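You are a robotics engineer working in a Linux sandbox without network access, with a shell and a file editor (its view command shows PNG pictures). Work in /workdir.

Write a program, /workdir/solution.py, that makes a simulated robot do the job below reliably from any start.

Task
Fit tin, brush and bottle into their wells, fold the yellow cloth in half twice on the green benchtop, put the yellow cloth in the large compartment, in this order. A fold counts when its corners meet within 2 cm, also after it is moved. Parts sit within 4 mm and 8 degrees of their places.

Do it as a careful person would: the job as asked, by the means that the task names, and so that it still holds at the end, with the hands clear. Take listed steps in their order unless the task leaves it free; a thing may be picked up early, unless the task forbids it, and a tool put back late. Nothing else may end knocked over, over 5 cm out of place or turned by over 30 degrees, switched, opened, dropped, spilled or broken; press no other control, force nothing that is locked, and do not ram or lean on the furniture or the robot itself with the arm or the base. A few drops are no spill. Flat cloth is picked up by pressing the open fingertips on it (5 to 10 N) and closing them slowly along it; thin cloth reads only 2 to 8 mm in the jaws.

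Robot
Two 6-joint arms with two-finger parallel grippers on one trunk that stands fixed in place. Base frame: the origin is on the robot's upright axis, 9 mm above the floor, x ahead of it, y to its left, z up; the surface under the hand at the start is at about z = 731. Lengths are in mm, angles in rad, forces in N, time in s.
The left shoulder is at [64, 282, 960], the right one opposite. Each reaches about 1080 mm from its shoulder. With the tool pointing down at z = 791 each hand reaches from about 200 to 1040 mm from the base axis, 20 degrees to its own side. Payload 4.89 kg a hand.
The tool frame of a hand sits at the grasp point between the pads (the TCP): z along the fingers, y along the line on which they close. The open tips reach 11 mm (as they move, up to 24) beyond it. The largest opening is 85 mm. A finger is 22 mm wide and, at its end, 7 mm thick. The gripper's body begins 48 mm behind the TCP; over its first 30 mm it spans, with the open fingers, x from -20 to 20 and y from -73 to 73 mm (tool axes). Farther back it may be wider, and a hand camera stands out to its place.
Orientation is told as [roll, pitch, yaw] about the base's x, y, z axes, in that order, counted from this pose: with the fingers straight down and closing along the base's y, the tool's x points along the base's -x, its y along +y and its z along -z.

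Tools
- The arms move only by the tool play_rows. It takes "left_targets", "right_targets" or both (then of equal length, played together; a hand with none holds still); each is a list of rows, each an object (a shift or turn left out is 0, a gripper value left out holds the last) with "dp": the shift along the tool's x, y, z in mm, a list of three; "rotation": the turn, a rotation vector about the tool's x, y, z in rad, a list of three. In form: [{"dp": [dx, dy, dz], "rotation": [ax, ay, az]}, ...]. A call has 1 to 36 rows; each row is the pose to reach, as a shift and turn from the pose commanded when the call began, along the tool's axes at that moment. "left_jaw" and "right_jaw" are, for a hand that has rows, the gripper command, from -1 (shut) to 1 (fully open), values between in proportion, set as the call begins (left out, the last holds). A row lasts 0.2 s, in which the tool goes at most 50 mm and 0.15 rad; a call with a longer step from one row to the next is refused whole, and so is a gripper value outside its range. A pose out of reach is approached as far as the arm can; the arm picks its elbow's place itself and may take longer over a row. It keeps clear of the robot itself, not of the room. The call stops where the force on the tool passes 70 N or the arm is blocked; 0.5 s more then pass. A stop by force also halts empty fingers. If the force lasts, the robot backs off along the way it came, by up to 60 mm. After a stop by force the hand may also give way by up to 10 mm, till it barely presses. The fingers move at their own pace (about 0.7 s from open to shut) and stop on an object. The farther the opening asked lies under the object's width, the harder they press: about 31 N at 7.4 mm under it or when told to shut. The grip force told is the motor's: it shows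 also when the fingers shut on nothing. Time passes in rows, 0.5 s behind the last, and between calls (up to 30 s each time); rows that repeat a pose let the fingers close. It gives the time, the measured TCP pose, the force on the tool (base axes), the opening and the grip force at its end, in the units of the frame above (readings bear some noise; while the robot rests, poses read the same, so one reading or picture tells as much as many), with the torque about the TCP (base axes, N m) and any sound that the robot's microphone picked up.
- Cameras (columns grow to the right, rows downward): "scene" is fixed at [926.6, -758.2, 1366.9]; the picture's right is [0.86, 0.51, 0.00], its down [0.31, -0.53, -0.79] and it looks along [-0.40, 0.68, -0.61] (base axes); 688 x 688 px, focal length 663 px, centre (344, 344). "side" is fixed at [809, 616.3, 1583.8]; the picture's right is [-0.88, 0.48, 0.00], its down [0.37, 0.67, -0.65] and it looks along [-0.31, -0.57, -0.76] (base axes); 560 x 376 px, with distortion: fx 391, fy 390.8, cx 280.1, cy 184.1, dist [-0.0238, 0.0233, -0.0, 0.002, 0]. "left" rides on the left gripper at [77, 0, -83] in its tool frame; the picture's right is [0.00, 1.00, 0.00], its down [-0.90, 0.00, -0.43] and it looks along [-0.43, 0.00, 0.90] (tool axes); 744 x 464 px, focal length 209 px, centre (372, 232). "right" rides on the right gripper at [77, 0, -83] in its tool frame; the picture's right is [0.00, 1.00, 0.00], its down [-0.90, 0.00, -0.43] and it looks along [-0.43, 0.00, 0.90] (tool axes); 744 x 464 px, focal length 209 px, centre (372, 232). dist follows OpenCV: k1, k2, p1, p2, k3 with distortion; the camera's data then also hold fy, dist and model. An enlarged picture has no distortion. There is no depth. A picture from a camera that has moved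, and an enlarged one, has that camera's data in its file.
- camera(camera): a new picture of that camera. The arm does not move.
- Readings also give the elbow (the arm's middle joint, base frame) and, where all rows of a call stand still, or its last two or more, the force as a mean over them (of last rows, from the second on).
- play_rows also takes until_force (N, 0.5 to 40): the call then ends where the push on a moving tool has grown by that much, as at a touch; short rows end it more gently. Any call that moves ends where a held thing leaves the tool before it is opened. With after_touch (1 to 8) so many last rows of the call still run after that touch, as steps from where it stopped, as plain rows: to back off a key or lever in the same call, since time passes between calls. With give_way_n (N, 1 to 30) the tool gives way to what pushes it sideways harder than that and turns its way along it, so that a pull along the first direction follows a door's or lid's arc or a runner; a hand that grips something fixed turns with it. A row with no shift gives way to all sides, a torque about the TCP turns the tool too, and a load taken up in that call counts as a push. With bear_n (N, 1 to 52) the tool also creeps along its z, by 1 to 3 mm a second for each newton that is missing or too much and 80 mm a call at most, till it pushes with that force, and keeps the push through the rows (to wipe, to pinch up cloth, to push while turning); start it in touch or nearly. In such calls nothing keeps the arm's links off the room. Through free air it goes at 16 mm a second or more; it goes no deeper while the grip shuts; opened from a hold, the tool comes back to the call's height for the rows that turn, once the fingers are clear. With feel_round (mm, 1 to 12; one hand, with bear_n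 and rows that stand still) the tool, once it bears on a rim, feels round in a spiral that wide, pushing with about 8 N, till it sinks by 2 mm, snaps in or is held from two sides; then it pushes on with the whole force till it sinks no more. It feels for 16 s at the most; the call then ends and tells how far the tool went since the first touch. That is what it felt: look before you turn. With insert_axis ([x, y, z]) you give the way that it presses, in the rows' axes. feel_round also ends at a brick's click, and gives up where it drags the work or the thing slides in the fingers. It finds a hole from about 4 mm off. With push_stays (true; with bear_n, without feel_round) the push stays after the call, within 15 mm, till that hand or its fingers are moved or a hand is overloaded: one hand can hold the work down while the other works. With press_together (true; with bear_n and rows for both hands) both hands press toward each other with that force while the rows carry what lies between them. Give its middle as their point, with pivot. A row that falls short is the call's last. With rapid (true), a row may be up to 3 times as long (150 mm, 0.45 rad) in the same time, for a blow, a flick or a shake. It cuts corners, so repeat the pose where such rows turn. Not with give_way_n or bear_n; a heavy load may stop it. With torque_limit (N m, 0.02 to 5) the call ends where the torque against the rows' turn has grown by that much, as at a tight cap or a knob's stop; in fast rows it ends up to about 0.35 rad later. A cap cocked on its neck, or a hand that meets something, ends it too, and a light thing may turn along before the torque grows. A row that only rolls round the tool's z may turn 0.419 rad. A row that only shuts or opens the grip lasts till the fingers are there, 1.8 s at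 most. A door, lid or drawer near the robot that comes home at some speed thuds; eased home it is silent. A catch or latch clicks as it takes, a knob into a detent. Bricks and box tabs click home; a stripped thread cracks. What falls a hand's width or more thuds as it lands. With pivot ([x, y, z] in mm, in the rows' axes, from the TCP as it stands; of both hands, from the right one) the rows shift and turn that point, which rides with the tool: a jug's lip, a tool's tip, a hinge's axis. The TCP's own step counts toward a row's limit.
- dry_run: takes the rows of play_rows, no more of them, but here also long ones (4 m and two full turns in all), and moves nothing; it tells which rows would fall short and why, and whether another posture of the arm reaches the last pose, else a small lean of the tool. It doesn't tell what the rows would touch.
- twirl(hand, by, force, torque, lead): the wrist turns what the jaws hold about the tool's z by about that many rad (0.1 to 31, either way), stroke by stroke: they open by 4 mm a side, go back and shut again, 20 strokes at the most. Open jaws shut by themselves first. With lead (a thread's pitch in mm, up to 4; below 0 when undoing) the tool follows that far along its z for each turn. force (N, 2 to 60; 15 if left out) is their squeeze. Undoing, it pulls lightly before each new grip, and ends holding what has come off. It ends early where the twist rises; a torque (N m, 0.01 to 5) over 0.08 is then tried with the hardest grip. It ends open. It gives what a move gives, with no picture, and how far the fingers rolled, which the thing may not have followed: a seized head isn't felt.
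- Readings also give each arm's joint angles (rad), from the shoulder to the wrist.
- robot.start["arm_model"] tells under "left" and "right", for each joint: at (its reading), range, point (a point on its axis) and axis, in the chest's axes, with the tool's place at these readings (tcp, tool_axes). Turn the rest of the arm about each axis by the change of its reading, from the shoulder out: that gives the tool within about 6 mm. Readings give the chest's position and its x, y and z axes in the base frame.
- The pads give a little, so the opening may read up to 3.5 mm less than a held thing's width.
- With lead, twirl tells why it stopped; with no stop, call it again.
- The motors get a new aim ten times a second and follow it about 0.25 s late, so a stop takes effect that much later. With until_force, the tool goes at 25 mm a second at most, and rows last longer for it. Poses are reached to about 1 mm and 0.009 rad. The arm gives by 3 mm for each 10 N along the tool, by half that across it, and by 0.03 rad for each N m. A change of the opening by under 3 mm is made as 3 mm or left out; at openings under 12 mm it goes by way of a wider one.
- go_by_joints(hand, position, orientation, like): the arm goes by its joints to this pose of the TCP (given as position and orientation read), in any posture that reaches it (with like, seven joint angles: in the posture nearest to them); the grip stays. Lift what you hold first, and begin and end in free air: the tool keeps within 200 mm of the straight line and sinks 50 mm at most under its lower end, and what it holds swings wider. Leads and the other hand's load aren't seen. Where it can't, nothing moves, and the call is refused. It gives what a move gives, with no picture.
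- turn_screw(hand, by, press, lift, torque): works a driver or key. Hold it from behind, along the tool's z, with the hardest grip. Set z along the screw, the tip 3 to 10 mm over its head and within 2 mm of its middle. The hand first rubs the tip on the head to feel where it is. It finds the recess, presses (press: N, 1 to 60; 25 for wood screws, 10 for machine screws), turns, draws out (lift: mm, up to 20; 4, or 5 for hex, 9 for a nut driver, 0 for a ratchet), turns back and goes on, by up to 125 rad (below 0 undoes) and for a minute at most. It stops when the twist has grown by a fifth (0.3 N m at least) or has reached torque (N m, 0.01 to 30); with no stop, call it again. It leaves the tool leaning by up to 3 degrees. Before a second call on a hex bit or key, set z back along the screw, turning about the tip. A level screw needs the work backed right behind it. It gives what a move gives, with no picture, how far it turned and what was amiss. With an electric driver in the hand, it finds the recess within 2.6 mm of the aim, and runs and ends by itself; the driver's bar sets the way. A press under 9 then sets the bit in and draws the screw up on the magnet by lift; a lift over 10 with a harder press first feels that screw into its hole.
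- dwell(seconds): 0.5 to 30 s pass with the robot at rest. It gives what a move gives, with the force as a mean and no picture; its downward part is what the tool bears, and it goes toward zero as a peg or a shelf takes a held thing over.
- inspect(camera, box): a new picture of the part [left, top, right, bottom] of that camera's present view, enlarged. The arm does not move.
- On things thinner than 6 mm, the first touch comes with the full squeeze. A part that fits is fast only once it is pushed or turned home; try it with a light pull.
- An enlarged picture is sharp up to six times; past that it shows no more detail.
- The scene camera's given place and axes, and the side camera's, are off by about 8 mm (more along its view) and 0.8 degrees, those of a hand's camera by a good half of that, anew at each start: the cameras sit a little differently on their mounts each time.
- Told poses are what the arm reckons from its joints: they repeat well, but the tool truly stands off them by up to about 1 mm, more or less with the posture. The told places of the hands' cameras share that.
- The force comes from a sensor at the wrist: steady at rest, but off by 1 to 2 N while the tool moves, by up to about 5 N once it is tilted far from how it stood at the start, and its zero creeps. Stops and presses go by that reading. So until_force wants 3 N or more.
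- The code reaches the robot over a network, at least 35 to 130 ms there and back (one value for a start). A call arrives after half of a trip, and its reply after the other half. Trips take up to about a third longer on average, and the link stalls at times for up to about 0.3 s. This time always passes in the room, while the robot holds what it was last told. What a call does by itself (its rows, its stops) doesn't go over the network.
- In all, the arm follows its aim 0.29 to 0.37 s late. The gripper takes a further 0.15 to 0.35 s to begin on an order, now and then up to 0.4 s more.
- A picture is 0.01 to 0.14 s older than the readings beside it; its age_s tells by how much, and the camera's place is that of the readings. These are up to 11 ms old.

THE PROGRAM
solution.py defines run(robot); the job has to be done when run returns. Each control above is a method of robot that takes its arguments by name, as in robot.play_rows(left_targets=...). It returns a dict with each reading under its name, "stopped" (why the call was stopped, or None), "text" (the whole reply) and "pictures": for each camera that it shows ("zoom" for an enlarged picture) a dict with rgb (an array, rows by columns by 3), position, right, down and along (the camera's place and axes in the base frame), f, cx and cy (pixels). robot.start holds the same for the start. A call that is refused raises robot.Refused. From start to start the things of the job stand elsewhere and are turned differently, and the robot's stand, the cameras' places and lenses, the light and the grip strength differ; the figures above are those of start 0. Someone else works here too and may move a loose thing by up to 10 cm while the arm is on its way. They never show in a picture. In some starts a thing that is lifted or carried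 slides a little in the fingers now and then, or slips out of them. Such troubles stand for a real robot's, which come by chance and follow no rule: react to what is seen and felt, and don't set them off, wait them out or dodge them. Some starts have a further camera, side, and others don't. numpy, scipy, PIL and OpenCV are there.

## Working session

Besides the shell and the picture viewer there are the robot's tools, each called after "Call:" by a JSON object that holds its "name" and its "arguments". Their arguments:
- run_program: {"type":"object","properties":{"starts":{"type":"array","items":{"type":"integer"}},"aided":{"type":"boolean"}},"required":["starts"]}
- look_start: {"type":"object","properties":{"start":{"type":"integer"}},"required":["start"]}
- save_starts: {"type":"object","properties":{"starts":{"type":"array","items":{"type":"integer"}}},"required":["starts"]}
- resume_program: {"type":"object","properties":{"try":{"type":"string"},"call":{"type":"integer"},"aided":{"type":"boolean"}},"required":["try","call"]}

Start 0 reads:
time: 0.0
left_position: [535.3, 298.9, 1071.1]
left_orientation: [0.0, 0.0, 0.002]
left_ft_force: [0.0, 0.0, 0.0]
left_moment: [0.0, 0.0, 0.0]
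left_width: 85.1
left_gripper_force: 0.1
left_joint angles: [-0.028, -0.031, 0.0, 1.787, 1.756, 1.571, -0.026]
left_elbow: [47.0, 413.0, 1385.0]
right_position: [542.2, -143.7, 1018.2]
right_orientation: [0.0, -0.002, 0.0]
right_ft_force: [0.0, 0.0, 0.0]
right_moment: [0.0, 0.0, 0.0]
right_width: 85.1
right_gripper_force: 0.0
right_joint angles: [0.278, 0.155, 0.0, 1.726, 1.883, 1.571, 0.276]
right_elbow: [121.1, -394.8, 1380.0]
chest position: [0.0, -0.0, 959.9]
chest axes: [[1.0, 0.0, 0.0], [0.0, 1.0, 0.0], [0.0, 0.0, 1.0]]
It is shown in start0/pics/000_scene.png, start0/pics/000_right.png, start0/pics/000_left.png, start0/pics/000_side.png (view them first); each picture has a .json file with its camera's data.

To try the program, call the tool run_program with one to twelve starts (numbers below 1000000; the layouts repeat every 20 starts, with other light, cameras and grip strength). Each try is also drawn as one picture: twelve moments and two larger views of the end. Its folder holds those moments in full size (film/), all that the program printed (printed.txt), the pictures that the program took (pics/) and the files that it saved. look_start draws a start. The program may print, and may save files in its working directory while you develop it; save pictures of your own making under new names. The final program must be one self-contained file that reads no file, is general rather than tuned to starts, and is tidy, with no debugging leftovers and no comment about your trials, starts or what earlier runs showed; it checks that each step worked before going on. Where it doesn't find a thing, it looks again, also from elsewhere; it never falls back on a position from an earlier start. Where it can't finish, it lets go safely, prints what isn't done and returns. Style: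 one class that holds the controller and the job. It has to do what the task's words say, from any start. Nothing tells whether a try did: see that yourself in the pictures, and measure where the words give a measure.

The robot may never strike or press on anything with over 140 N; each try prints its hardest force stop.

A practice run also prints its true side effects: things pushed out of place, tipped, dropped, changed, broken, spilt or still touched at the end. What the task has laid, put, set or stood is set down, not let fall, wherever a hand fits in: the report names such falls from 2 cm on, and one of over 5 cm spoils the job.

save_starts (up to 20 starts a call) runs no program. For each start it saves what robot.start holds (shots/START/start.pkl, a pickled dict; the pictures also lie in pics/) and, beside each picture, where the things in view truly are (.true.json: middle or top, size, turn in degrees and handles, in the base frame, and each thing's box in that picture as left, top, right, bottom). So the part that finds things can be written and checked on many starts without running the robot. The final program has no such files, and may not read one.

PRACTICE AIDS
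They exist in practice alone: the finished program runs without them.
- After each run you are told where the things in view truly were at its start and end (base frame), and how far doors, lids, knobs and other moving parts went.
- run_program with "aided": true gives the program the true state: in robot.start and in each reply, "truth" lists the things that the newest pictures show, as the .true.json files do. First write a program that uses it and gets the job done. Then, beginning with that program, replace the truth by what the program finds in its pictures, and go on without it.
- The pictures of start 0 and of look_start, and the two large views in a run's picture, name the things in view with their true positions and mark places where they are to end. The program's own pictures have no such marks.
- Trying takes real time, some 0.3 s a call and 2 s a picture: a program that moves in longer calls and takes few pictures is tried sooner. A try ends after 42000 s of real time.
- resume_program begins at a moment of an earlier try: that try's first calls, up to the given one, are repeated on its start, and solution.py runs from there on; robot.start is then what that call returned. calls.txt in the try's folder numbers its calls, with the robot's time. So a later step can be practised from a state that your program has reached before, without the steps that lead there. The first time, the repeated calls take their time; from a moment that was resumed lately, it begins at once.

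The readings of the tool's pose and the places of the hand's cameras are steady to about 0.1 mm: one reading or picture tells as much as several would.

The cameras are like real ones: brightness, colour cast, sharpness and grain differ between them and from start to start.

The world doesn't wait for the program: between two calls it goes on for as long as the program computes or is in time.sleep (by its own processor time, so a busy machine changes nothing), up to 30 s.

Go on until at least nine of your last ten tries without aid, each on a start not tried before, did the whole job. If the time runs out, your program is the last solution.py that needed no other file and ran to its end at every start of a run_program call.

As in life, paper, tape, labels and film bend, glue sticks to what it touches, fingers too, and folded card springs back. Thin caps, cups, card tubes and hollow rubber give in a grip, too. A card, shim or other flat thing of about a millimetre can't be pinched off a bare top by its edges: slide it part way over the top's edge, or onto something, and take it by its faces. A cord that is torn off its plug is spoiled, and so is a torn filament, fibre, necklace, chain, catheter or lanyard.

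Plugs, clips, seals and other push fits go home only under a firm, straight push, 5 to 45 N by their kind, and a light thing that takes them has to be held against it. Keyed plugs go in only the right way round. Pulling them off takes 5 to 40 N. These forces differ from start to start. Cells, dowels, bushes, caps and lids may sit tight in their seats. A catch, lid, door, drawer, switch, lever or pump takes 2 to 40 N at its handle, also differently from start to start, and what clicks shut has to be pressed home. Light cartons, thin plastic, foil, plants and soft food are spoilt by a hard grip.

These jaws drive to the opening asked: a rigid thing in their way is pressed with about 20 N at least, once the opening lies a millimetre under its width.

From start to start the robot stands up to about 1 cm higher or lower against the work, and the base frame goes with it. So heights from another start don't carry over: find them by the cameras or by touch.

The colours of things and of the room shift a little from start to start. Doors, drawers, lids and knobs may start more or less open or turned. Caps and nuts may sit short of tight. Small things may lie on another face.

```bash
cd /workdir; ls -laR . | head -50; cat start0/pics/*.json; nproc; python3 -c "import cv2, scipy, numpy; print(cv2.__version__, scipy.__version__, numpy.__version__)"
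```

```text
.:
total 16
drwxr-xr-x  4 agent agent 4096 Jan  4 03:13 .
drwxr-xr-x 22 root  root  4096 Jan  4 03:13 ..
drwxr-xr-x  2 agent agent 4096 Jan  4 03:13 pics
drwxr-xr-x  3 agent agent 4096 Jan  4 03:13 start0

./pics:
total 8
drwxr-xr-x 2 agent agent 4096 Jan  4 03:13 .
drwxr-xr-x 4 agent agent 4096 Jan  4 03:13 ..

./start0:
total 12
drwxr-xr-x 3 agent agent 4096 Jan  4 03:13 .
drwxr-xr-x 4 agent agent 4096 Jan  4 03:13 ..
drwxr-xr-x 2 agent agent 4096 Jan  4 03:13 pics

./start0/pics:
total 1668
drwxr-xr-x 2 agent agent   4096 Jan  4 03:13 .
drwxr-xr-x 3 agent agent   4096 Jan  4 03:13 ..
-rw-r--r-- 1 agent agent    190 Jan  1  1970 000_left.json
-rw-r--r-- 1 agent agent 363015 Jan  1  1970 000_left.png
-rw-r--r-- 1 agent agent    195 Jan  1  1970 000_right.json
-rw-r--r-- 1 agent agent 428869 Jan  1  1970 000_right.png
-rw-r--r-- 1 agent agent    195 Jan  1  1970 000_scene.json
-rw-r--r-- 1 agent agent 590797 Jan  1  1970 000_scene.png
-rw-r--r-- 1 agent agent    271 Jan  1  1970 000_side.json
-rw-r--r-- 1 agent agent 291103 Jan  1  1970 000_side.png
{"position": [459.3, 299.0, 1154.3], "right": [-0.0, 1.0, -0.0002], "down": [0.902, 0.0002, 0.4317], "along": [0.4317, -0.0002, -0.902], "f": 209.2, "cx": 372.0, "cy": 232.0, "age_s": 0.065}{"position": [465.2, -142.9, 1100.4], "right": [-0.0002, 1.0, 0.0009], "down": [0.9015, -0.0001, 0.4328], "along": [0.4328, 0.0009, -0.9015], "f": 209.2, "cx": 372.0, "cy": 232.0, "age_s": 0.072}{"position": [926.6, -758.2, 1366.9], "right": [0.8629, 0.5053, 0.0], "down": [0.3087, -0.5272, -0.7917], "along": [-0.4001, 0.6831, -0.611], "f": 663.0, "cx": 344.0, "cy": 344.0, "age_s": 0.093}{"position": [809.0, 616.3, 1583.8], "right": [-0.8772, 0.4801, 0.0], "down": [0.3669, 0.6703, -0.6451], "along": [-0.3097, -0.5659, -0.7641],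 "f": 391.0, "cx": 280.1, "cy": 184.1, "fy": 390.8, "dist": [-0.0238, 0.0233, -0.0, 0.002, 0], "model": "radial", "age_s": 0.082}2
4.12.0 1.16.1 2.3.5
```

View /workdir/start0/pics/000_scene.png

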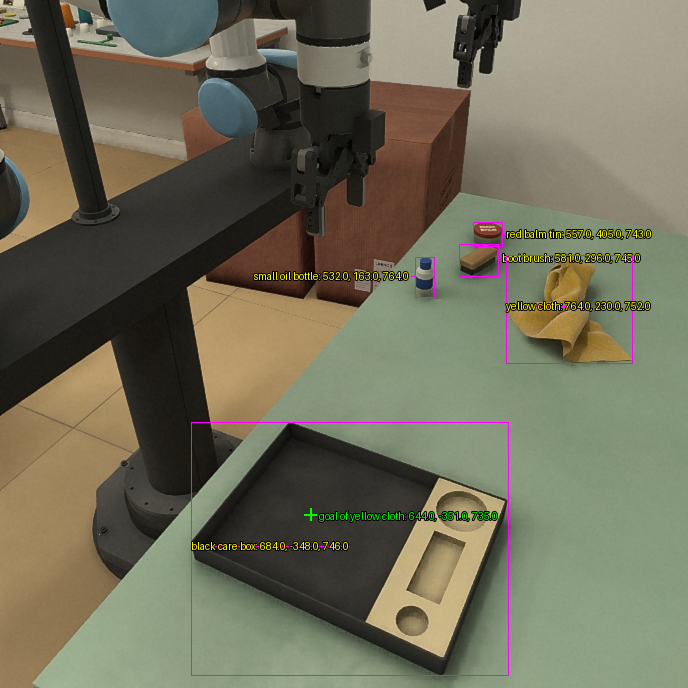

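View /workdir/start0/pics/000_right.png

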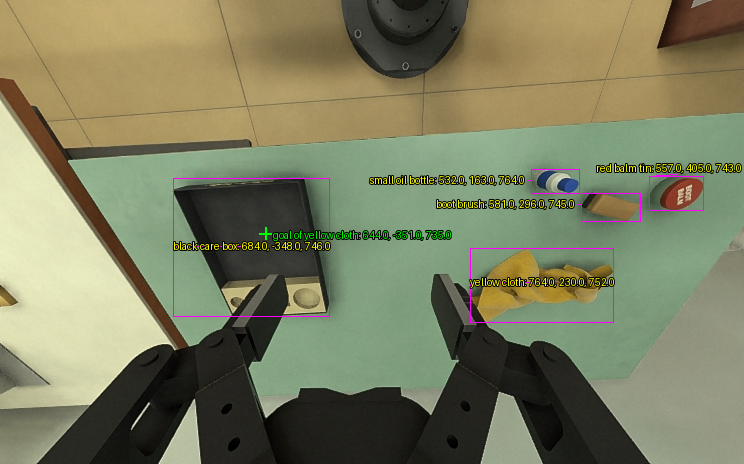

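View /workdir/start0/pics/000_left.png

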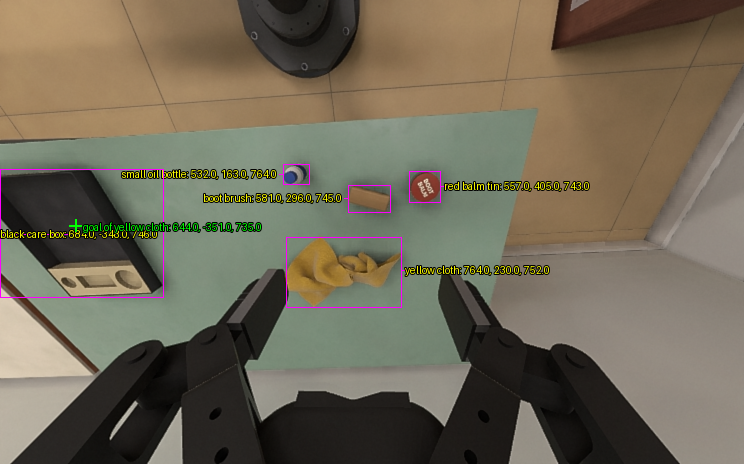

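View /workdir/start0/pics/000_side.png

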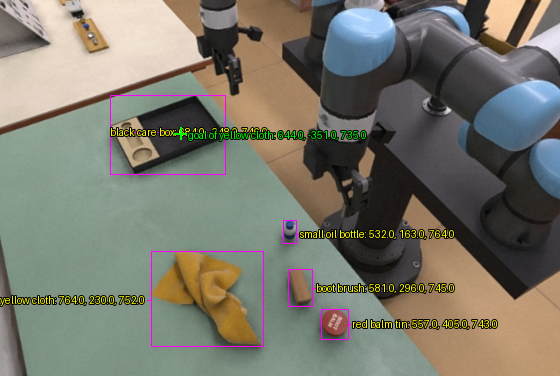

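Call:
{"name": "save_starts", "arguments": {"starts": [0,1,2,3,4,5,6,7,8,9,10,11,12,13,14,15,16,17,18,19]}}

```text
shots/0: start.pkl, pics/000_scene.true.json, pics/000_right.true.json, pics/000_left.true.json, pics/000_side.true.json
shots/1: start.pkl, pics/000_scene.true.json, pics/000_right.true.json, pics/000_left.true.json, pics/000_side.true.json
shots/2: start.pkl, pics/000_scene.true.json, pics/000_right.true.json, pics/000_left.true.json, pics/000_side.true.json
shots/3: start.pkl, pics/000_scene.true.json, pics/000_right.true.json, pics/000_left.true.json, pics/000_side.true.json
shots/4: start.pkl, pics/000_scene.true.json, pics/000_right.true.json, pics/000_left.true.json, pics/000_side.true.json
shots/5: start.pkl, pics/000_scene.true.json, pics/000_right.true.json, pics/000_left.true.json, pics/000_side.true.json
shots/6: start.pkl, pics/000_scene.true.json, pics/000_right.true.json, pics/000_left.true.json, pics/000_side.true.json
shots/7: start.pkl, pics/000_scene.true.json, pics/000_right.true.json, pics/000_left.true.json, pics/000_side.true.json
shots/8: start.pkl, pics/000_scene.true.json, pics/000_right.true.json, pics/000_left.true.json, pics/000_side.true.json
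shots/9: start.pkl, pics/000_scene.true.json, pics/000_right.true.json, pics/000_left.true.json, pics/000_side.true.json
shots/10: start.pkl, pics/000_scene.true.json, pics/000_right.true.json, pics/000_left.true.json, pics/000_side.true.json
shots/11: start.pkl, pics/000_scene.true.json, pics/000_right.true.json, pics/000_left.true.json, pics/000_side.true.json
shots/12: start.pkl, pics/000_scene.true.json, pics/000_right.true.json, pics/000_left.true.json, pics/000_side.true.json
shots/13: start.pkl, pics/000_scene.true.json, pics/000_right.true.json, pics/000_left.true.json, pics/000_side.true.json
shots/14: start.pkl, pics/000_scene.true.json, pics/000_right.true.json, pics/000_left.true.json, pics/000_side.true.json
shots/15: start.pkl, pics/000_scene.true.json, pics/000_right.true.json, pics/000_left.true.json, pics/000_side.true.json
shots/16: start.pkl, pics/000_scene.true.json, pics/000_right.true.json, pics/000_left.true.json, pics/000_side.true.json
shots/17: start.pkl, pics/000_scene.true.json, pics/000_right.true.json, pics/000_left.true.json, pics/000_side.true.json
shots/18: start.pkl, pics/000_scene.true.json, pics/000_right.true.json, pics/000_left.true.json, pics/000_side.true.json
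shots/19: start.pkl, pics/000_scene.true.json, pics/000_right.true.json, pics/000_left.true.json, pics/000_side.true.json
```

```bash
cd /workdir; ls shots/0 shots/0/pics; cat shots/0/pics/000_scene.true.json; echo; python3 -c "
import pickle
d=pickle.load(open('shots/0/start.pkl','rb'))
for k,v in d.items():
    if k=='pictures':
        for c,p in v.items(): print(c,{a:(b if a!='rgb' else b.shape) for a,b in p.items()})
    else: print(k,v)
"
```

```text
shots/0:
pics
start.pkl

shots/0/pics:
000_left.json
000_left.png
000_left.true.json
000_right.json
000_right.png
000_right.true.json
000_scene.json
000_scene.png
000_scene.true.json
000_side.json
000_side.png
000_side.true.json
{"time_s": 0.0, "things": [{"name": "red balm tin", "centre": [557.0, 405.0, 743.0], "size": [56.0, 56.0, 25.0], "yaw": 30.0, "tilt": 0, "foot_top_z": [731.0, 756.0], "box": [473, 222, 502, 246]}, {"name": "boot brush", "centre": [581.0, 296.0, 745.0], "size": [80.0, 34.0, 28.0], "yaw": 75.0, "tilt": 0, "foot_top_z": [731.0, 759.0], "box": [459, 244, 498, 276]}, {"name": "small oil bottle", "centre": [532.0, 163.0, 764.0], "size": [30.0, 30.0, 66.0], "yaw": -27.0, "tilt": 0, "foot_top_z": [731.0, 797.0], "box": [415, 257, 434, 297]}, {"name": "yellow cloth", "centre": [764.0, 230.0, 752.0], "corners": [[889.0, 146.0, 731.0], [713.0, 371.0, 736.0], [713.0, 371.0, 736.0], [798.0, 90.0, 740.0]], "top_z": 799.0, "own_corners": [[713.0, 371.0, 736.0], [737.0, 219.0, 731.0], [889.0, 146.0, 731.0], [675.0, 188.0, 731.0]], "lies_open": 0.28, "box": [506, 255, 632, 363]}, {"name": "green benchtop", "top": [816.0, -4.0, 731.0], "size": [1220.0, 690.0], "yaw": -86.0}, {"name": "large compartment", "top": [644.0, -351.0, 735.0], "size": [204.0, 204.0], "yaw": -86.0}, {"name": "black care box", "centre":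 [684.0, -348.0, 746.0], "size": [212.0, 292.0, 30.0], "yaw": -86.0, "tilt": 0, "foot_top_z": [731.0, 761.0], "box": [191, 422, 508, 675]}]}
stopped None
text time: 0.0
left_position: [535.3, 298.9, 1071.1]
left_orientation: [0.0, 0.0, 0.002]
left_ft_force: [0.0, 0.0, 0.0]
left_moment: [0.0, 0.0, 0.0]
left_width: 85.1
left_gripper_force: 0.1
left_joint angles: [-0.028, -0.031, 0.0, 1.787, 1.756, 1.571, -0.026]
left_elbow: [47.0, 413.0, 1385.0]
right_position: [542.2, -143.7, 1018.2]
right_orientation: [0.0, -0.002, 0.0]
right_ft_force: [0.0, 0.0, 0.0]
right_moment: [0.0, 0.0, 0.0]
right_width: 85.1
right_gripper_force: 0.0
right_joint angles: [0.278, 0.155, 0.0, 1.726, 1.883, 1.571, 0.276]
right_elbow: [121.1, -394.8, 1380.0]
chest position: [0.0, -0.0, 959.9]
chest axes: [[1.0, 0.0, 0.0], [0.0, 1.0, 0.0], [0.0, 0.0, 1.0]]
time 0.0
left_position [535.3, 298.9, 1071.1]
left_orientation [0.0, 0.0, 0.002]
left_ft_force [0.0, 0.0, 0.0]
left_moment [0.0, 0.0, 0.0]
left_width 85.1
left_gripper_force 0.1
left_joint angles [-0.028, -0.031, 0.0, 1.787, 1.756, 1.571, -0.026]
left_elbow [47.0, 413.0, 1385.0]
right_position [542.2, -143.7, 1018.2]
right_orientation [0.0, -0.002, 0.0]
right_ft_force [0.0, 0.0, 0.0]
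right_moment [0.0, 0.0, 0.0]
right_width 85.1
right_gripper_force 0.0
right_joint angles [0.278, 0.155, 0.0, 1.726, 1.883, 1.571, 0.276]
right_elbow [121.1, -394.8, 1380.0]
chest position [0.0, -0.0, 959.9]
chest axes [[1.0, 0.0, 0.0], [0.0, 1.0, 0.0], [0.0, 0.0, 1.0]]
scene {'position': array([ 926.6, -758.2, 1366.9]), 'right': array([0.8629, 0.5053, 0.    ]), 'down': array([ 0.3087, -0.5272, -0.7917]), 'along': array([-0.4001,  0.6831, -0.611 ]), 'f': 663.0, 'cx': 344.0, 'cy': 344.0, 'age_s': 0.093, 'rgb': (688, 688, 3)}
right {'position': array([ 465.2, -142.9, 1100.4]), 'right': array([-2.e-04,  1.e+00,  9.e-04]), 'down': array([ 9.015e-01, -1.000e-04,  4.328e-01]), 'along': array([ 4.328e-01,  9.000e-04, -9.015e-01]), 'f': 209.2, 'cx': 372.0, 'cy': 232.0, 'age_s': 0.072, 'rgb': (464, 744, 3)}
left {'position': array([ 459.3,  299. , 1154.3]), 'right': array([-0.e+00,  1.e+00, -2.e-04]), 'down': array([9.020e-01, 2.000e-04, 4.317e-01]), 'along': array([ 4.317e-01, -2.000e-04, -9.020e-01]), 'f': 209.2, 'cx': 372.0, 'cy': 232.0, 'age_s': 0.065, 'rgb': (464, 744, 3)}
side {'position': array([ 809. ,  616.3, 1583.8]), 'right': array([-0.8772,  0.4801,  0.    ]), 'down': array([ 0.3669,  0.6703, -0.6451]), 'along': array([-0.3097, -0.5659, -0.7641]), 'f': 391.0, 'cx': 280.1, 'cy': 184.1, 'fy': 390.8, 'dist': array([-0.0238,  0.0233, -0.    ,  0.002 ,  0.    ]), 'model': 'radial', 'age_s': 0.082, 'rgb': (376, 560, 3)}
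arm_model {'left': {'at': [-0.02723, -0.03211, 0.0, 1.78704, 1.75563, 1.57062, -0.02635], 'range': [[-2.96706, 2.96706], [-1.65806, 1.95477], [0.0, 0.0], [0.03491, 2.86234], [-1.15192, 4.76475], [-2.96706, 2.96706], [-3.05433, 3.05433]], 'point': [[60.0, 420.0, 0.0], [63.8, 282.1, 0.0], [63.8, 282.1, 0.0], [46.6, 412.6, 424.8], [431.8, 423.1, 353.0], [435.3, 296.2, 353.0], [535.3, 298.9, 253.1]], 'axis': [[0.0, 0.0, -1.0], [-0.0272, 0.9996, 0.0], [0.0, 0.0, 0.0], [-0.0272, 0.9996, 0.0], [0.0272, -0.9996, 0.0], [0.9996, 0.0272, 0.0006], [-0.0006, 0.0001, 1.0]], 'slides': [False, False, False, False, False, False, False], 'tcp': [535.4, 298.9, 111.0], 'tool_axes': [[-1.0, -0.0009, -0.0006], [-0.0009, 1.0, -0.0001], [0.0006, -0.0001, -1.0]]}, 'right': {'at': [0.27681, 0.15551, 0.0, 1.72631, 1.88373, 1.57062, 0.27594], 'range': [[-2.96706, 2.96706], [-1.65806, 1.95477], [0.0, 0.0], [0.03491, 2.86234], [-1.15192, 4.76475], [-2.96706, 2.96706], [-3.05433, 3.05433]], 'point': [[60.0, -420.0, 0.0], [22.3, -287.3, 0.0], [22.3, -287.3, 0.0], [121.4, -395.3, 419.9], [480.4, -293.3, 299.9], [445.7, -171.1, 299.9], [542.0, -143.7, 200.1]], 'axis': [[0.0, 0.0, 1.0], [-0.2733, 0.9619, 0.0], [0.0, 0.0, 0.0], [-0.2733, 0.9619, 0.0], [0.2733, -0.9619, 0.0], [-0.9619, -0.2733, -0.0019], [0.0018, 0.0007, -1.0]], 'slides': [False, False, False, False, False, False, False], 'tcp': [542.3, -143.6, 58.1], 'tool_axes': [[-1.0, -0.0008, -0.0018], [-0.0008, 1.0, 0.0007], [0.0018, 0.0007, -1.0]]}}
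```

```bash
cd /workdir; mkdir -p view; python3 -c "
import pickle, numpy as np, cv2
for cam,cols,name in (('scene',4,'sc'),('left',3,'l'),('right',3,'r')):
    ims=[]
    for s in range(20):
        d=pickle.load(open(f'shots/{s}/start.pkl','rb'))
        im=d['pictures'][cam]['rgb'][:,:,::-1].copy()
        if cam=='scene': print(s,im.shape,d['pictures'][cam]['position'],d['pictures'][cam]['f'],d['pictures']['left']['rgb'].shape,d['pictures']['left']['f'], d['left_position'],d['right_position'])
        im=cv2.resize(im,(480,480) if cam=='scene' else (640,400))
        cv2.putText(im,str(s),(10,30),0,1,(0,0,255),2)
        ims.append(im)
    while len(ims)%cols: ims.append(ims[0]*0)
    g=np.vstack([np.hstack(ims[i:i+cols]) for i in range(0,len(ims),cols)])
    cv2.imwrite(f'view/{name}.jpg',g)
"
```

```text
0 (688, 688, 3) [ 926.6 -758.2 1366.9] 663.0 (464, 744, 3) 209.2 [535.3, 298.9, 1071.1] [542.2, -143.7, 1018.2]
1 (688, 688, 3) [ 715.1  671.5 1470.6] 692.2 (464, 744, 3) 209.2 [537.0, 255.3, 1060.0] [663.8, -214.5, 1067.1]
2 (688, 688, 3) [ 122.  -866.2 1477.6] 757.5 (464, 744, 3) 209.2 [643.9, 63.6, 1010.2] [608.1, -421.5, 1059.2]
3 (688, 688, 3) [ 907.2 -454.7 1655.7] 681.5 (464, 744, 3) 209.2 [657.2, 466.1, 1008.7] [531.8, -176.2, 1099.2]
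4 (688, 688, 3) [1081.9 -256.5 1625.3] 637.6 (464, 744, 3) 209.2 [475.6, 368.4, 1076.7] [638.8, -115.3, 1036.7]
5 (688, 688, 3) [ 807.7 -604.1 1474.1] 635.8 (464, 744, 3) 209.2 [506.5, 463.1, 1020.4] [557.2, -63.3, 1069.5]
6 (688, 688, 3) [ -30.6  683.1 1383.6] 689.5 (464, 744, 3) 209.2 [573.8, 523.0, 1063.4] [560.5, 9.9, 1059.2]
7 (688, 688, 3) [   33.6 -1032.7  1539.2] 945.1 (464, 744, 3) 209.2 [466.9, 407.6, 1038.6] [641.4, -158.1, 1050.5]
8 (688, 688, 3) [ 937.6  336.3 1595.6] 618.0 (464, 744, 3) 209.2 [613.0, 178.7, 1084.6] [579.4, -218.2, 1059.7]
9 (688, 688, 3) [ 187.3 -905.4 1380. ] 775.4 (464, 744, 3) 209.2 [672.6, 302.9, 1017.4] [692.5, -334.6, 1013.2]
10 (688, 688, 3) [ 792.8 -832.7 1369. ] 675.6 (464, 744, 3) 209.2 [514.9, 221.4, 1030.6] [636.1, -210.2, 1052.4]
11 (688, 688, 3) [1017.  -505.2 1545.2] 640.3 (464, 744, 3) 209.2 [516.3, 342.6, 1032.5] [635.2, -90.1, 1024.9]
12 (688, 688, 3) [ 388.9 -940.9 1440.4] 740.7 (464, 744, 3) 209.2 [531.3, 178.9, 999.9] [576.1, -340.6, 1038.0]
13 (688, 688, 3) [ 155.7 -807.5 1477.7] 945.1 (464, 744, 3) 209.2 [626.7, 240.4, 997.7] [643.5, -440.8, 1048.3]
14 (688, 688, 3) [1079.   295.2 1589.3] 604.0 (464, 744, 3) 209.2 [606.7, 166.4, 1004.4] [666.4, -317.4, 991.9]
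15 (688, 688, 3) [ 214.7 -842.2 1473.6] 792.4 (464, 744, 3) 209.2 [613.0, 180.0, 1003.8] [652.0, -355.3, 1050.7]
16 (688, 688, 3) [1111.2 -479.9 1423.2] 647.1 (464, 744, 3) 209.2 [459.1, 391.2, 1036.4] [557.9, -44.3, 986.6]
17 (688, 688, 3) [ 272.9 -706.4 1449.7] 855.8 (464, 744, 3) 209.2 [554.6, 563.9, 1025.9] [560.3, -1.2, 987.6]
18 (688, 688, 3) [ 767.5  615.1 1501.8] 682.5 (464, 744, 3) 209.2 [519.1, 210.9, 1042.6] [607.7, -347.5, 1079.1]
19 (688, 688, 3) [ 871.3  440.  1628. ] 604.8 (464, 744, 3) 209.2 [547.1, 315.5, 1078.4] [540.6, -146.5, 1028.7]
```

View /workdir/view/sc.jpg

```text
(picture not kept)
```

```bash
cd /workdir; python3 -c "
import json,glob
for s in range(20):
    T={}
    for f in glob.glob(f'shots/{s}/pics/*.true.json'):
        for t in json.load(open(f))['things']: T[t['name']]=t
    print('--',s)
    for n,t in T.items():
        t=dict(t); t.pop('box',None); t.pop('name'); t.pop('corners',None)
        print('  ',n,' '.join(f'{k[:4]}={v}' for k,v in t.items()).replace('.0','').replace(', ',','))
"
```

```text
-- 0
   red balm tin cent=[557,405,743] size=[56,56,25] yaw=30 tilt=0 foot=[731,756]
   boot brush cent=[581,296,745] size=[80,34,28] yaw=75 tilt=0 foot=[731,759]
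   small oil bottle cent=[532,163,764] size=[30,30,66] yaw=-27 tilt=0 foot=[731,797]
   yellow cloth cent=[764,230,752] top_=799 own_=[[713,371,736],[737,219,731],[889,146,731],[675,188,731]] lies=0.28
   green benchtop top=[816,-4,731] size=[1220,690] yaw=-86
   large compartment top=[644,-351,735] size=[204,204] yaw=-86
   black care box cent=[684,-348,746] size=[212,292,30] yaw=-86 tilt=0 foot=[731,761]
-- 1
   red balm tin cent=[582,324,751] size=[56,56,25] yaw=-137 tilt=0 foot=[738,763]
   boot brush cent=[585,-10,752] size=[80,34,28] yaw=22 tilt=0 foot=[738,766]
   small oil bottle cent=[558,186,771] size=[30,30,66] yaw=-73 tilt=0 foot=[738,804]
   yellow cloth cent=[741,256,756] top_=792 own_=[[762,378,739],[712,272,739],[797,130,739],[654,283,739]] lies=0.29
   green benchtop top=[836,-50,738] size=[1220,690] yaw=-84
   large compartment top=[674,-402,742] size=[204,204] yaw=-84
   black care box cent=[714,-398,753] size=[212,292,30] yaw=-84 tilt=0 foot=[738,768]
-- 2
   red balm tin cent=[628,229,752] size=[56,56,25] yaw=-89 tilt=0 foot=[739,764]
   boot brush cent=[532,-122,753] size=[80,34,28] yaw=-160 tilt=0 foot=[739,767]
   small oil bottle cent=[511,-32,772] size=[30,30,66] yaw=55 tilt=0 foot=[739,805]
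   yellow cloth cent=[776,-64,760] top_=812 own_=[[734,43,740],[759,-67,740],[892,-172,740],[702,-55,742]] lies=0.27
   green benchtop top=[758,-275,739] size=[1220,690] yaw=-103
   large compartment top=[494,-558,743] size=[204,204] yaw=-103
   black care box cent=[533,-567,754] size=[212,292,30] yaw=-103 tilt=0 foot=[739,769]
-- 3
   red balm tin cent=[546,24,762] size=[56,56,25] yaw=173 tilt=0 foot=[750,775]
   boot brush cent=[417,266,764] size=[80,34,28] yaw=143 tilt=0 foot=[750,778]
   small oil bottle cent=[392,361,783] size=[30,30,66] yaw=-53 tilt=0 foot=[750,816]
   yellow cloth cent=[626,223,769] top_=801 own_=[[606,377,754],[635,222,751],[730,125,751],[541,222,753]] lies=0.29
   green benchtop top=[684,-5,750] size=[1220,690] yaw=-85
   large compartment top=[521,-357,754] size=[204,204] yaw=-85
   black care box cent=[561,-353,765] size=[212,292,30] yaw=-85 tilt=0 foot=[750,780]
-- 4
   red balm tin cent=[556,440,747] size=[56,56,25] yaw=-161 tilt=0 foot=[735,760]
   boot brush cent=[556,287,749] size=[80,34,28] yaw=-55 tilt=0 foot=[735,763]
   small oil bottle cent=[489,173,768] size=[30,30,66] yaw=25 tilt=0 foot=[735,801]
   yellow cloth cent=[721,323,760] top_=816 own_=[[708,441,735],[710,316,735],[813,251,739],[683,329,739]] lies=0.18
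   green benchtop top=[815,97,735] size=[1220,690] yaw=-83
   large compartment top=[663,-260,739] size=[204,204] yaw=-83
   black care box cent=[703,-255,750] size=[212,292,30] yaw=-83 tilt=0 foot=[735,765]
-- 5
   red balm tin cent=[408,463,745] size=[56,56,25] yaw=-81 tilt=0 foot=[732,757]
   boot brush cent=[518,261,746] size=[80,34,28] yaw=65 tilt=0 foot=[732,760]
   small oil bottle cent=[447,398,765] size=[30,30,66] yaw=-127 tilt=0 foot=[732,798]
   yellow cloth cent=[660,397,750] top_=788 own_=[[655,551,733],[651,394,733],[760,289,733],[572,398,737]] lies=0.31
   green benchtop top=[769,147,732] size=[1220,690] yaw=-78
   large compartment top=[650,-222,736] size=[204,204] yaw=-78
   black care box cent=[689,-214,747] size=[212,292,30] yaw=-78 tilt=0 foot=[732,762]
-- 6
   red balm tin cent=[578,584,743] size=[56,56,25] yaw=2 tilt=0 foot=[731,756]
   boot brush cent=[542,415,745] size=[80,34,28] yaw=-42 tilt=0 foot=[731,759]
   small oil bottle cent=[530,292,764] size=[30,30,66] yaw=-160 tilt=0 foot=[731,797]
   yellow cloth cent=[712,398,749] top_=788 own_=[[642,492,732],[693,392,732],[860,345,732],[628,363,732]] lies=0.3
   green benchtop top=[827,205,731] size=[1220,690] yaw=-77
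   large compartment top=[712,-166,735] size=[204,204] yaw=-77
   black care box cent=[751,-157,746] size=[212,292,30] yaw=-77 tilt=0 foot=[731,761]
-- 7
   red balm tin cent=[418,394,745] size=[56,56,25] yaw=-27 tilt=0 foot=[732,757]
   boot brush cent=[400,174,746] size=[80,34,28] yaw=-174 tilt=0 foot=[732,760]
   small oil bottle cent=[362,95,765] size=[30,30,66] yaw=-62 tilt=0 foot=[732,798]
   yellow cloth cent=[579,266,754] top_=798 own_=[[534,379,734],[537,259,733],[706,198,733],[491,245,734]] lies=0.28
   green benchtop top=[666,54,732] size=[1220,690] yaw=-81
   large compartment top=[526,-307,736] size=[204,204] yaw=-81
   black care box cent=[565,-301,747] size=[212,292,30] yaw=-81 tilt=0 foot=[732,762]
-- 8
   red balm tin cent=[549,269,748] size=[56,56,25] yaw=10 tilt=0 foot=[736,761]
   boot brush cent=[524,158,750] size=[80,34,28] yaw=-5 tilt=0 foot=[736,764]
   small oil bottle cent=[576,-37,769] size=[30,30,66] yaw=-52 tilt=0 foot=[736,802]
   yellow cloth cent=[734,53,755] top_=797 own_=[[790,193,737],[728,49,737],[802,-89,737],[638,93,737]] lies=0.32
   green benchtop top=[739,-168,736] size=[1220,690] yaw=-102
   large compartment top=[479,-455,740] size=[204,204] yaw=-102
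   black care box cent=[518,-463,751] size=[212,292,30] yaw=-102 tilt=0 foot=[736,766]
-- 9
   red balm tin cent=[491,303,749] size=[56,56,25] yaw=-18 tilt=0 foot=[737,762]
   boot brush cent=[509,181,751] size=[80,34,28] yaw=-135 tilt=0 foot=[737,765]
   small oil bottle cent=[426,-58,770] size=[30,30,66] yaw=-17 tilt=0 foot=[737,803]
   yellow cloth cent=[691,160,757] top_=797 own_=[[706,282,738],[652,162,743],[747,19,738],[602,196,738]] lies=0.3
   green benchtop top=[727,-160,737] size=[1220,690] yaw=-96
   large compartment top=[501,-475,741] size=[204,204] yaw=-96
   black care box cent=[541,-478,752] size=[212,292,30] yaw=-96 tilt=0 foot=[737,767]
-- 10
   red balm tin cent=[568,313,757] size=[56,56,25] yaw=-148 tilt=0 foot=[744,769]
   boot brush cent=[477,149,758] size=[80,34,28] yaw=-110 tilt=0 foot=[744,772]
   small oil bottle cent=[481,-32,777] size=[30,30,66] yaw=-100 tilt=0 foot=[744,810]
   yellow cloth cent=[687,252,764] top_=818 own_=[[662,369,745],[666,253,745],[794,147,745],[589,246,745]] lies=0.29
   green benchtop top=[741,-72,744] size=[1220,690] yaw=-92
   large compartment top=[536,-401,748] size=[204,204] yaw=-92
   black care box cent=[576,-402,759] size=[212,292,30] yaw=-92 tilt=0 foot=[744,774]
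-- 11
   red balm tin cent=[584,553,749] size=[56,56,25] yaw=93 tilt=0 foot=[736,761]
   boot brush cent=[572,142,750] size=[80,34,28] yaw=104 tilt=0 foot=[736,764]
   small oil bottle cent=[523,289,769] size=[30,30,66] yaw=174 tilt=0 foot=[736,802]
   yellow cloth cent=[732,376,761] top_=819 own_=[[670,472,737],[728,362,737],[844,292,742],[680,380,748]] lies=0.19
   green benchtop top=[807,65,736] size=[1220,690] yaw=-85
   large compartment top=[640,-285,740] size=[204,204] yaw=-85
   black care box cent=[680,-281,751] size=[212,292,30] yaw=-85 tilt=0 foot=[736,766]
-- 12
   red balm tin cent=[554,332,755] size=[56,56,25] yaw=-122 tilt=0 foot=[742,767]
   boot brush cent=[435,129,756] size=[80,34,28] yaw=151 tilt=0 foot=[742,770]
   small oil bottle cent=[511,62,775] size=[30,30,66] yaw=-63 tilt=0 foot=[742,808]
   yellow cloth cent=[684,113,760] top_=796 own_=[[716,224,743],[668,117,743],[726,-37,743],[637,152,743]] lies=0.28
   green benchtop top=[696,-180,742] size=[1220,690] yaw=-96
   large compartment top=[467,-492,746] size=[204,204] yaw=-96
   black care box cent=[506,-496,757] size=[212,292,30] yaw=-96 tilt=0 foot=[742,772]
-- 13
   red balm tin cent=[787,209,742] size=[56,56,25] yaw=52 tilt=0 foot=[730,755]
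   boot brush cent=[692,174,744] size=[80,34,28] yaw=65 tilt=0 foot=[730,758]
   small oil bottle cent=[543,-6,763] size=[30,30,66] yaw=-143 tilt=0 foot=[730,796]
   yellow cloth cent=[833,38,753] top_=806 own_=[[860,160,731],[820,35,731],[858,-128,731],[802,70,739]] lies=0.23
   green benchtop top=[806,-258,730] size=[1220,690] yaw=-104
   large compartment top=[535,-534,734] size=[204,204] yaw=-104
   black care box cent=[573,-544,745] size=[212,292,30] yaw=-104 tilt=0 foot=[730,760]
-- 14
   red balm tin cent=[672,276,762] size=[56,56,25] yaw=129 tilt=0 foot=[750,775]
   boot brush cent=[533,233,764] size=[80,34,28] yaw=138 tilt=0 foot=[750,778]
   small oil bottle cent=[486,-105,783] size=[30,30,66] yaw=115 tilt=0 foot=[750,816]
   yellow cloth cent=[725,6,773] top_=827 own_=[[736,123,751],[721,1,751],[783,-85,760],[666,45,751]] lies=0.23
   green benchtop top=[748,-240,750] size=[1220,690] yaw=-100
   large compartment top=[497,-535,754] size=[204,204] yaw=-100
   black care box cent=[536,-542,765] size=[212,292,30] yaw=-100 tilt=0 foot=[750,780]
-- 15
   red balm tin cent=[543,222,746] size=[56,56,25] yaw=-6 tilt=0 foot=[733,758]
   boot brush cent=[505,-102,747] size=[80,34,28] yaw=-145 tilt=0 foot=[733,761]
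   small oil bottle cent=[557,51,766] size=[30,30,66] yaw=-3 tilt=0 foot=[733,799]
   yellow cloth cent=[754,64,753] top_=796 own_=[[787,199,734],[737,73,734],[793,-71,734],[673,101,736]] lies=0.29
   green benchtop top=[727,-185,733] size=[1220,690] yaw=-99
   large compartment top=[480,-483,737] size=[204,204] yaw=-99
   black care box cent=[519,-490,748] size=[212,292,30] yaw=-99 tilt=0 foot=[733,763]
-- 16
   red balm tin cent=[491,459,755] size=[56,56,25] yaw=96 tilt=0 foot=[742,767]
   boot brush cent=[530,76,756] size=[80,34,28] yaw=-158 tilt=0 foot=[742,770]
   small oil bottle cent=[449,292,775] size=[30,30,66] yaw=45 tilt=0 foot=[742,808]
   yellow cloth cent=[678,311,763] top_=807 own_=[[623,451,743],[637,297,743],[809,242,743],[587,265,743]] lies=0.3
   green benchtop top=[760,91,742] size=[1220,690] yaw=-80
   large compartment top=[625,-272,746] size=[204,204] yaw=-80
   black care box cent=[664,-266,757] size=[212,292,30] yaw=-80 tilt=0 foot=[742,772]
-- 17
   red balm tin cent=[406,412,744] size=[56,56,25] yaw=-70 tilt=0 foot=[731,756]
   boot brush cent=[535,393,745] size=[80,34,28] yaw=-87 tilt=0 foot=[731,759]
   small oil bottle cent=[427,196,764] size=[30,30,66] yaw=128 tilt=0 foot=[731,797]
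   yellow cloth cent=[627,370,752] top_=794 own_=[[604,487,732],[617,370,732],[722,263,732],[560,399,732]] lies=0.25
   green benchtop top=[722,72,731] size=[1220,690] yaw=-84
   large compartment top=[564,-282,735] size=[204,204] yaw=-84
   black care box cent=[603,-278,746] size=[212,292,30] yaw=-84 tilt=0 foot=[731,761]
-- 18
   red balm tin cent=[509,326,759] size=[56,56,25] yaw=32 tilt=0 foot=[746,771]
   boot brush cent=[447,66,760] size=[80,34,28] yaw=-43 tilt=0 foot=[746,774]
   small oil bottle cent=[443,196,779] size=[30,30,66] yaw=77 tilt=0 foot=[746,812]
   yellow cloth cent=[712,58,766] top_=801 own_=[[769,191,756],[702,45,747],[758,-41,779],[667,89,747]] lies=0.2
   green benchtop top=[704,-174,746] size=[1220,690] yaw=-97
   large compartment top=[471,-483,750] size=[204,204] yaw=-97
   black care box cent=[511,-488,761] size=[212,292,30] yaw=-97 tilt=0 foot=[746,776]
-- 19
   red balm tin cent=[386,344,747] size=[56,56,25] yaw=-136 tilt=0 foot=[734,759]
   boot brush cent=[438,3,748] size=[80,34,28] yaw=-159 tilt=0 foot=[734,762]
   small oil bottle cent=[555,133,767] size=[30,30,66] yaw=29 tilt=0 foot=[734,800]
   yellow cloth cent=[600,255,754] top_=803 own_=[[574,378,737],[599,251,735],[705,143,735],[518,275,744]] lies=0.29
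   green benchtop top=[714,61,734] size=[1220,690] yaw=-82
   large compartment top=[570,-299,738] size=[204,204] yaw=-82
   black care box cent=[610,-293,749] size=[212,292,30] yaw=-82 tilt=0 foot=[734,764]
```

```bash
cd /workdir; cat > util.py <<'E'
import pickle, numpy as np, cv2, json, glob
def load(s): return pickle.load(open(f'/workdir/shots/{s}/start.pkl','rb'))
def truth(s):
    T={}
    for f in glob.glob(f'/workdir/shots/{s}/pics/*.true.json'):
        for t in json.load(open(f))['things']: T[t['name']]=t
    return T
def proj(p,P):
    d=np.asarray(P,float)-np.asarray(p['position'])
    z=d@np.asarray(p['along'])
    return np.stack([p['cx']+p['f']*(d@np.asarray(p['right']))/z,p['cy']+p['f']*(d@np.asarray(p['down']))/z],-1)
def grid(ims,cols):
    ims=list(ims)
    while len(ims)%cols: ims.append(ims[0]*0)
    return np.vstack([np.hstack(ims[i:i+cols]) for i in range(0,len(ims),cols)])
E
python3 -c "
from util import *
ims=[]
for s in range(20):
    d=load(s);T=truth(s);c=T['yellow cloth']
    p=d['pictures']['scene'];u=proj(p,c['centre']);r=int(190*p['f']/np.linalg.norm(p['position']-c['centre']))
    k=380/(2*r)
    M=np.array([[k,0,-(u[0]-r)*k],[0,k,-(u[1]-r)*k]])
    im=cv2.warpAffine(p['rgb'][:,:,::-1],M,(380,380),flags=cv2.INTER_CUBIC)
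    for i,q in enumerate(c['own_corners']):
        v=M@np.r_[proj(p,q),1]; cv2.circle(im,(int(v[0]),int(v[1])),3,(0,0,255),-1);cv2.putText(im,str(i),(int(v[0])+4,int(v[1])),0,.6,(255,0,0),2)
    cv2.putText(im,str(s),(10,30),0,1,(0,0,255),2)
    ims.append(im)
cv2.imwrite('view/cl.jpg',grid(ims,5))
"
```

```text
(no output)
```

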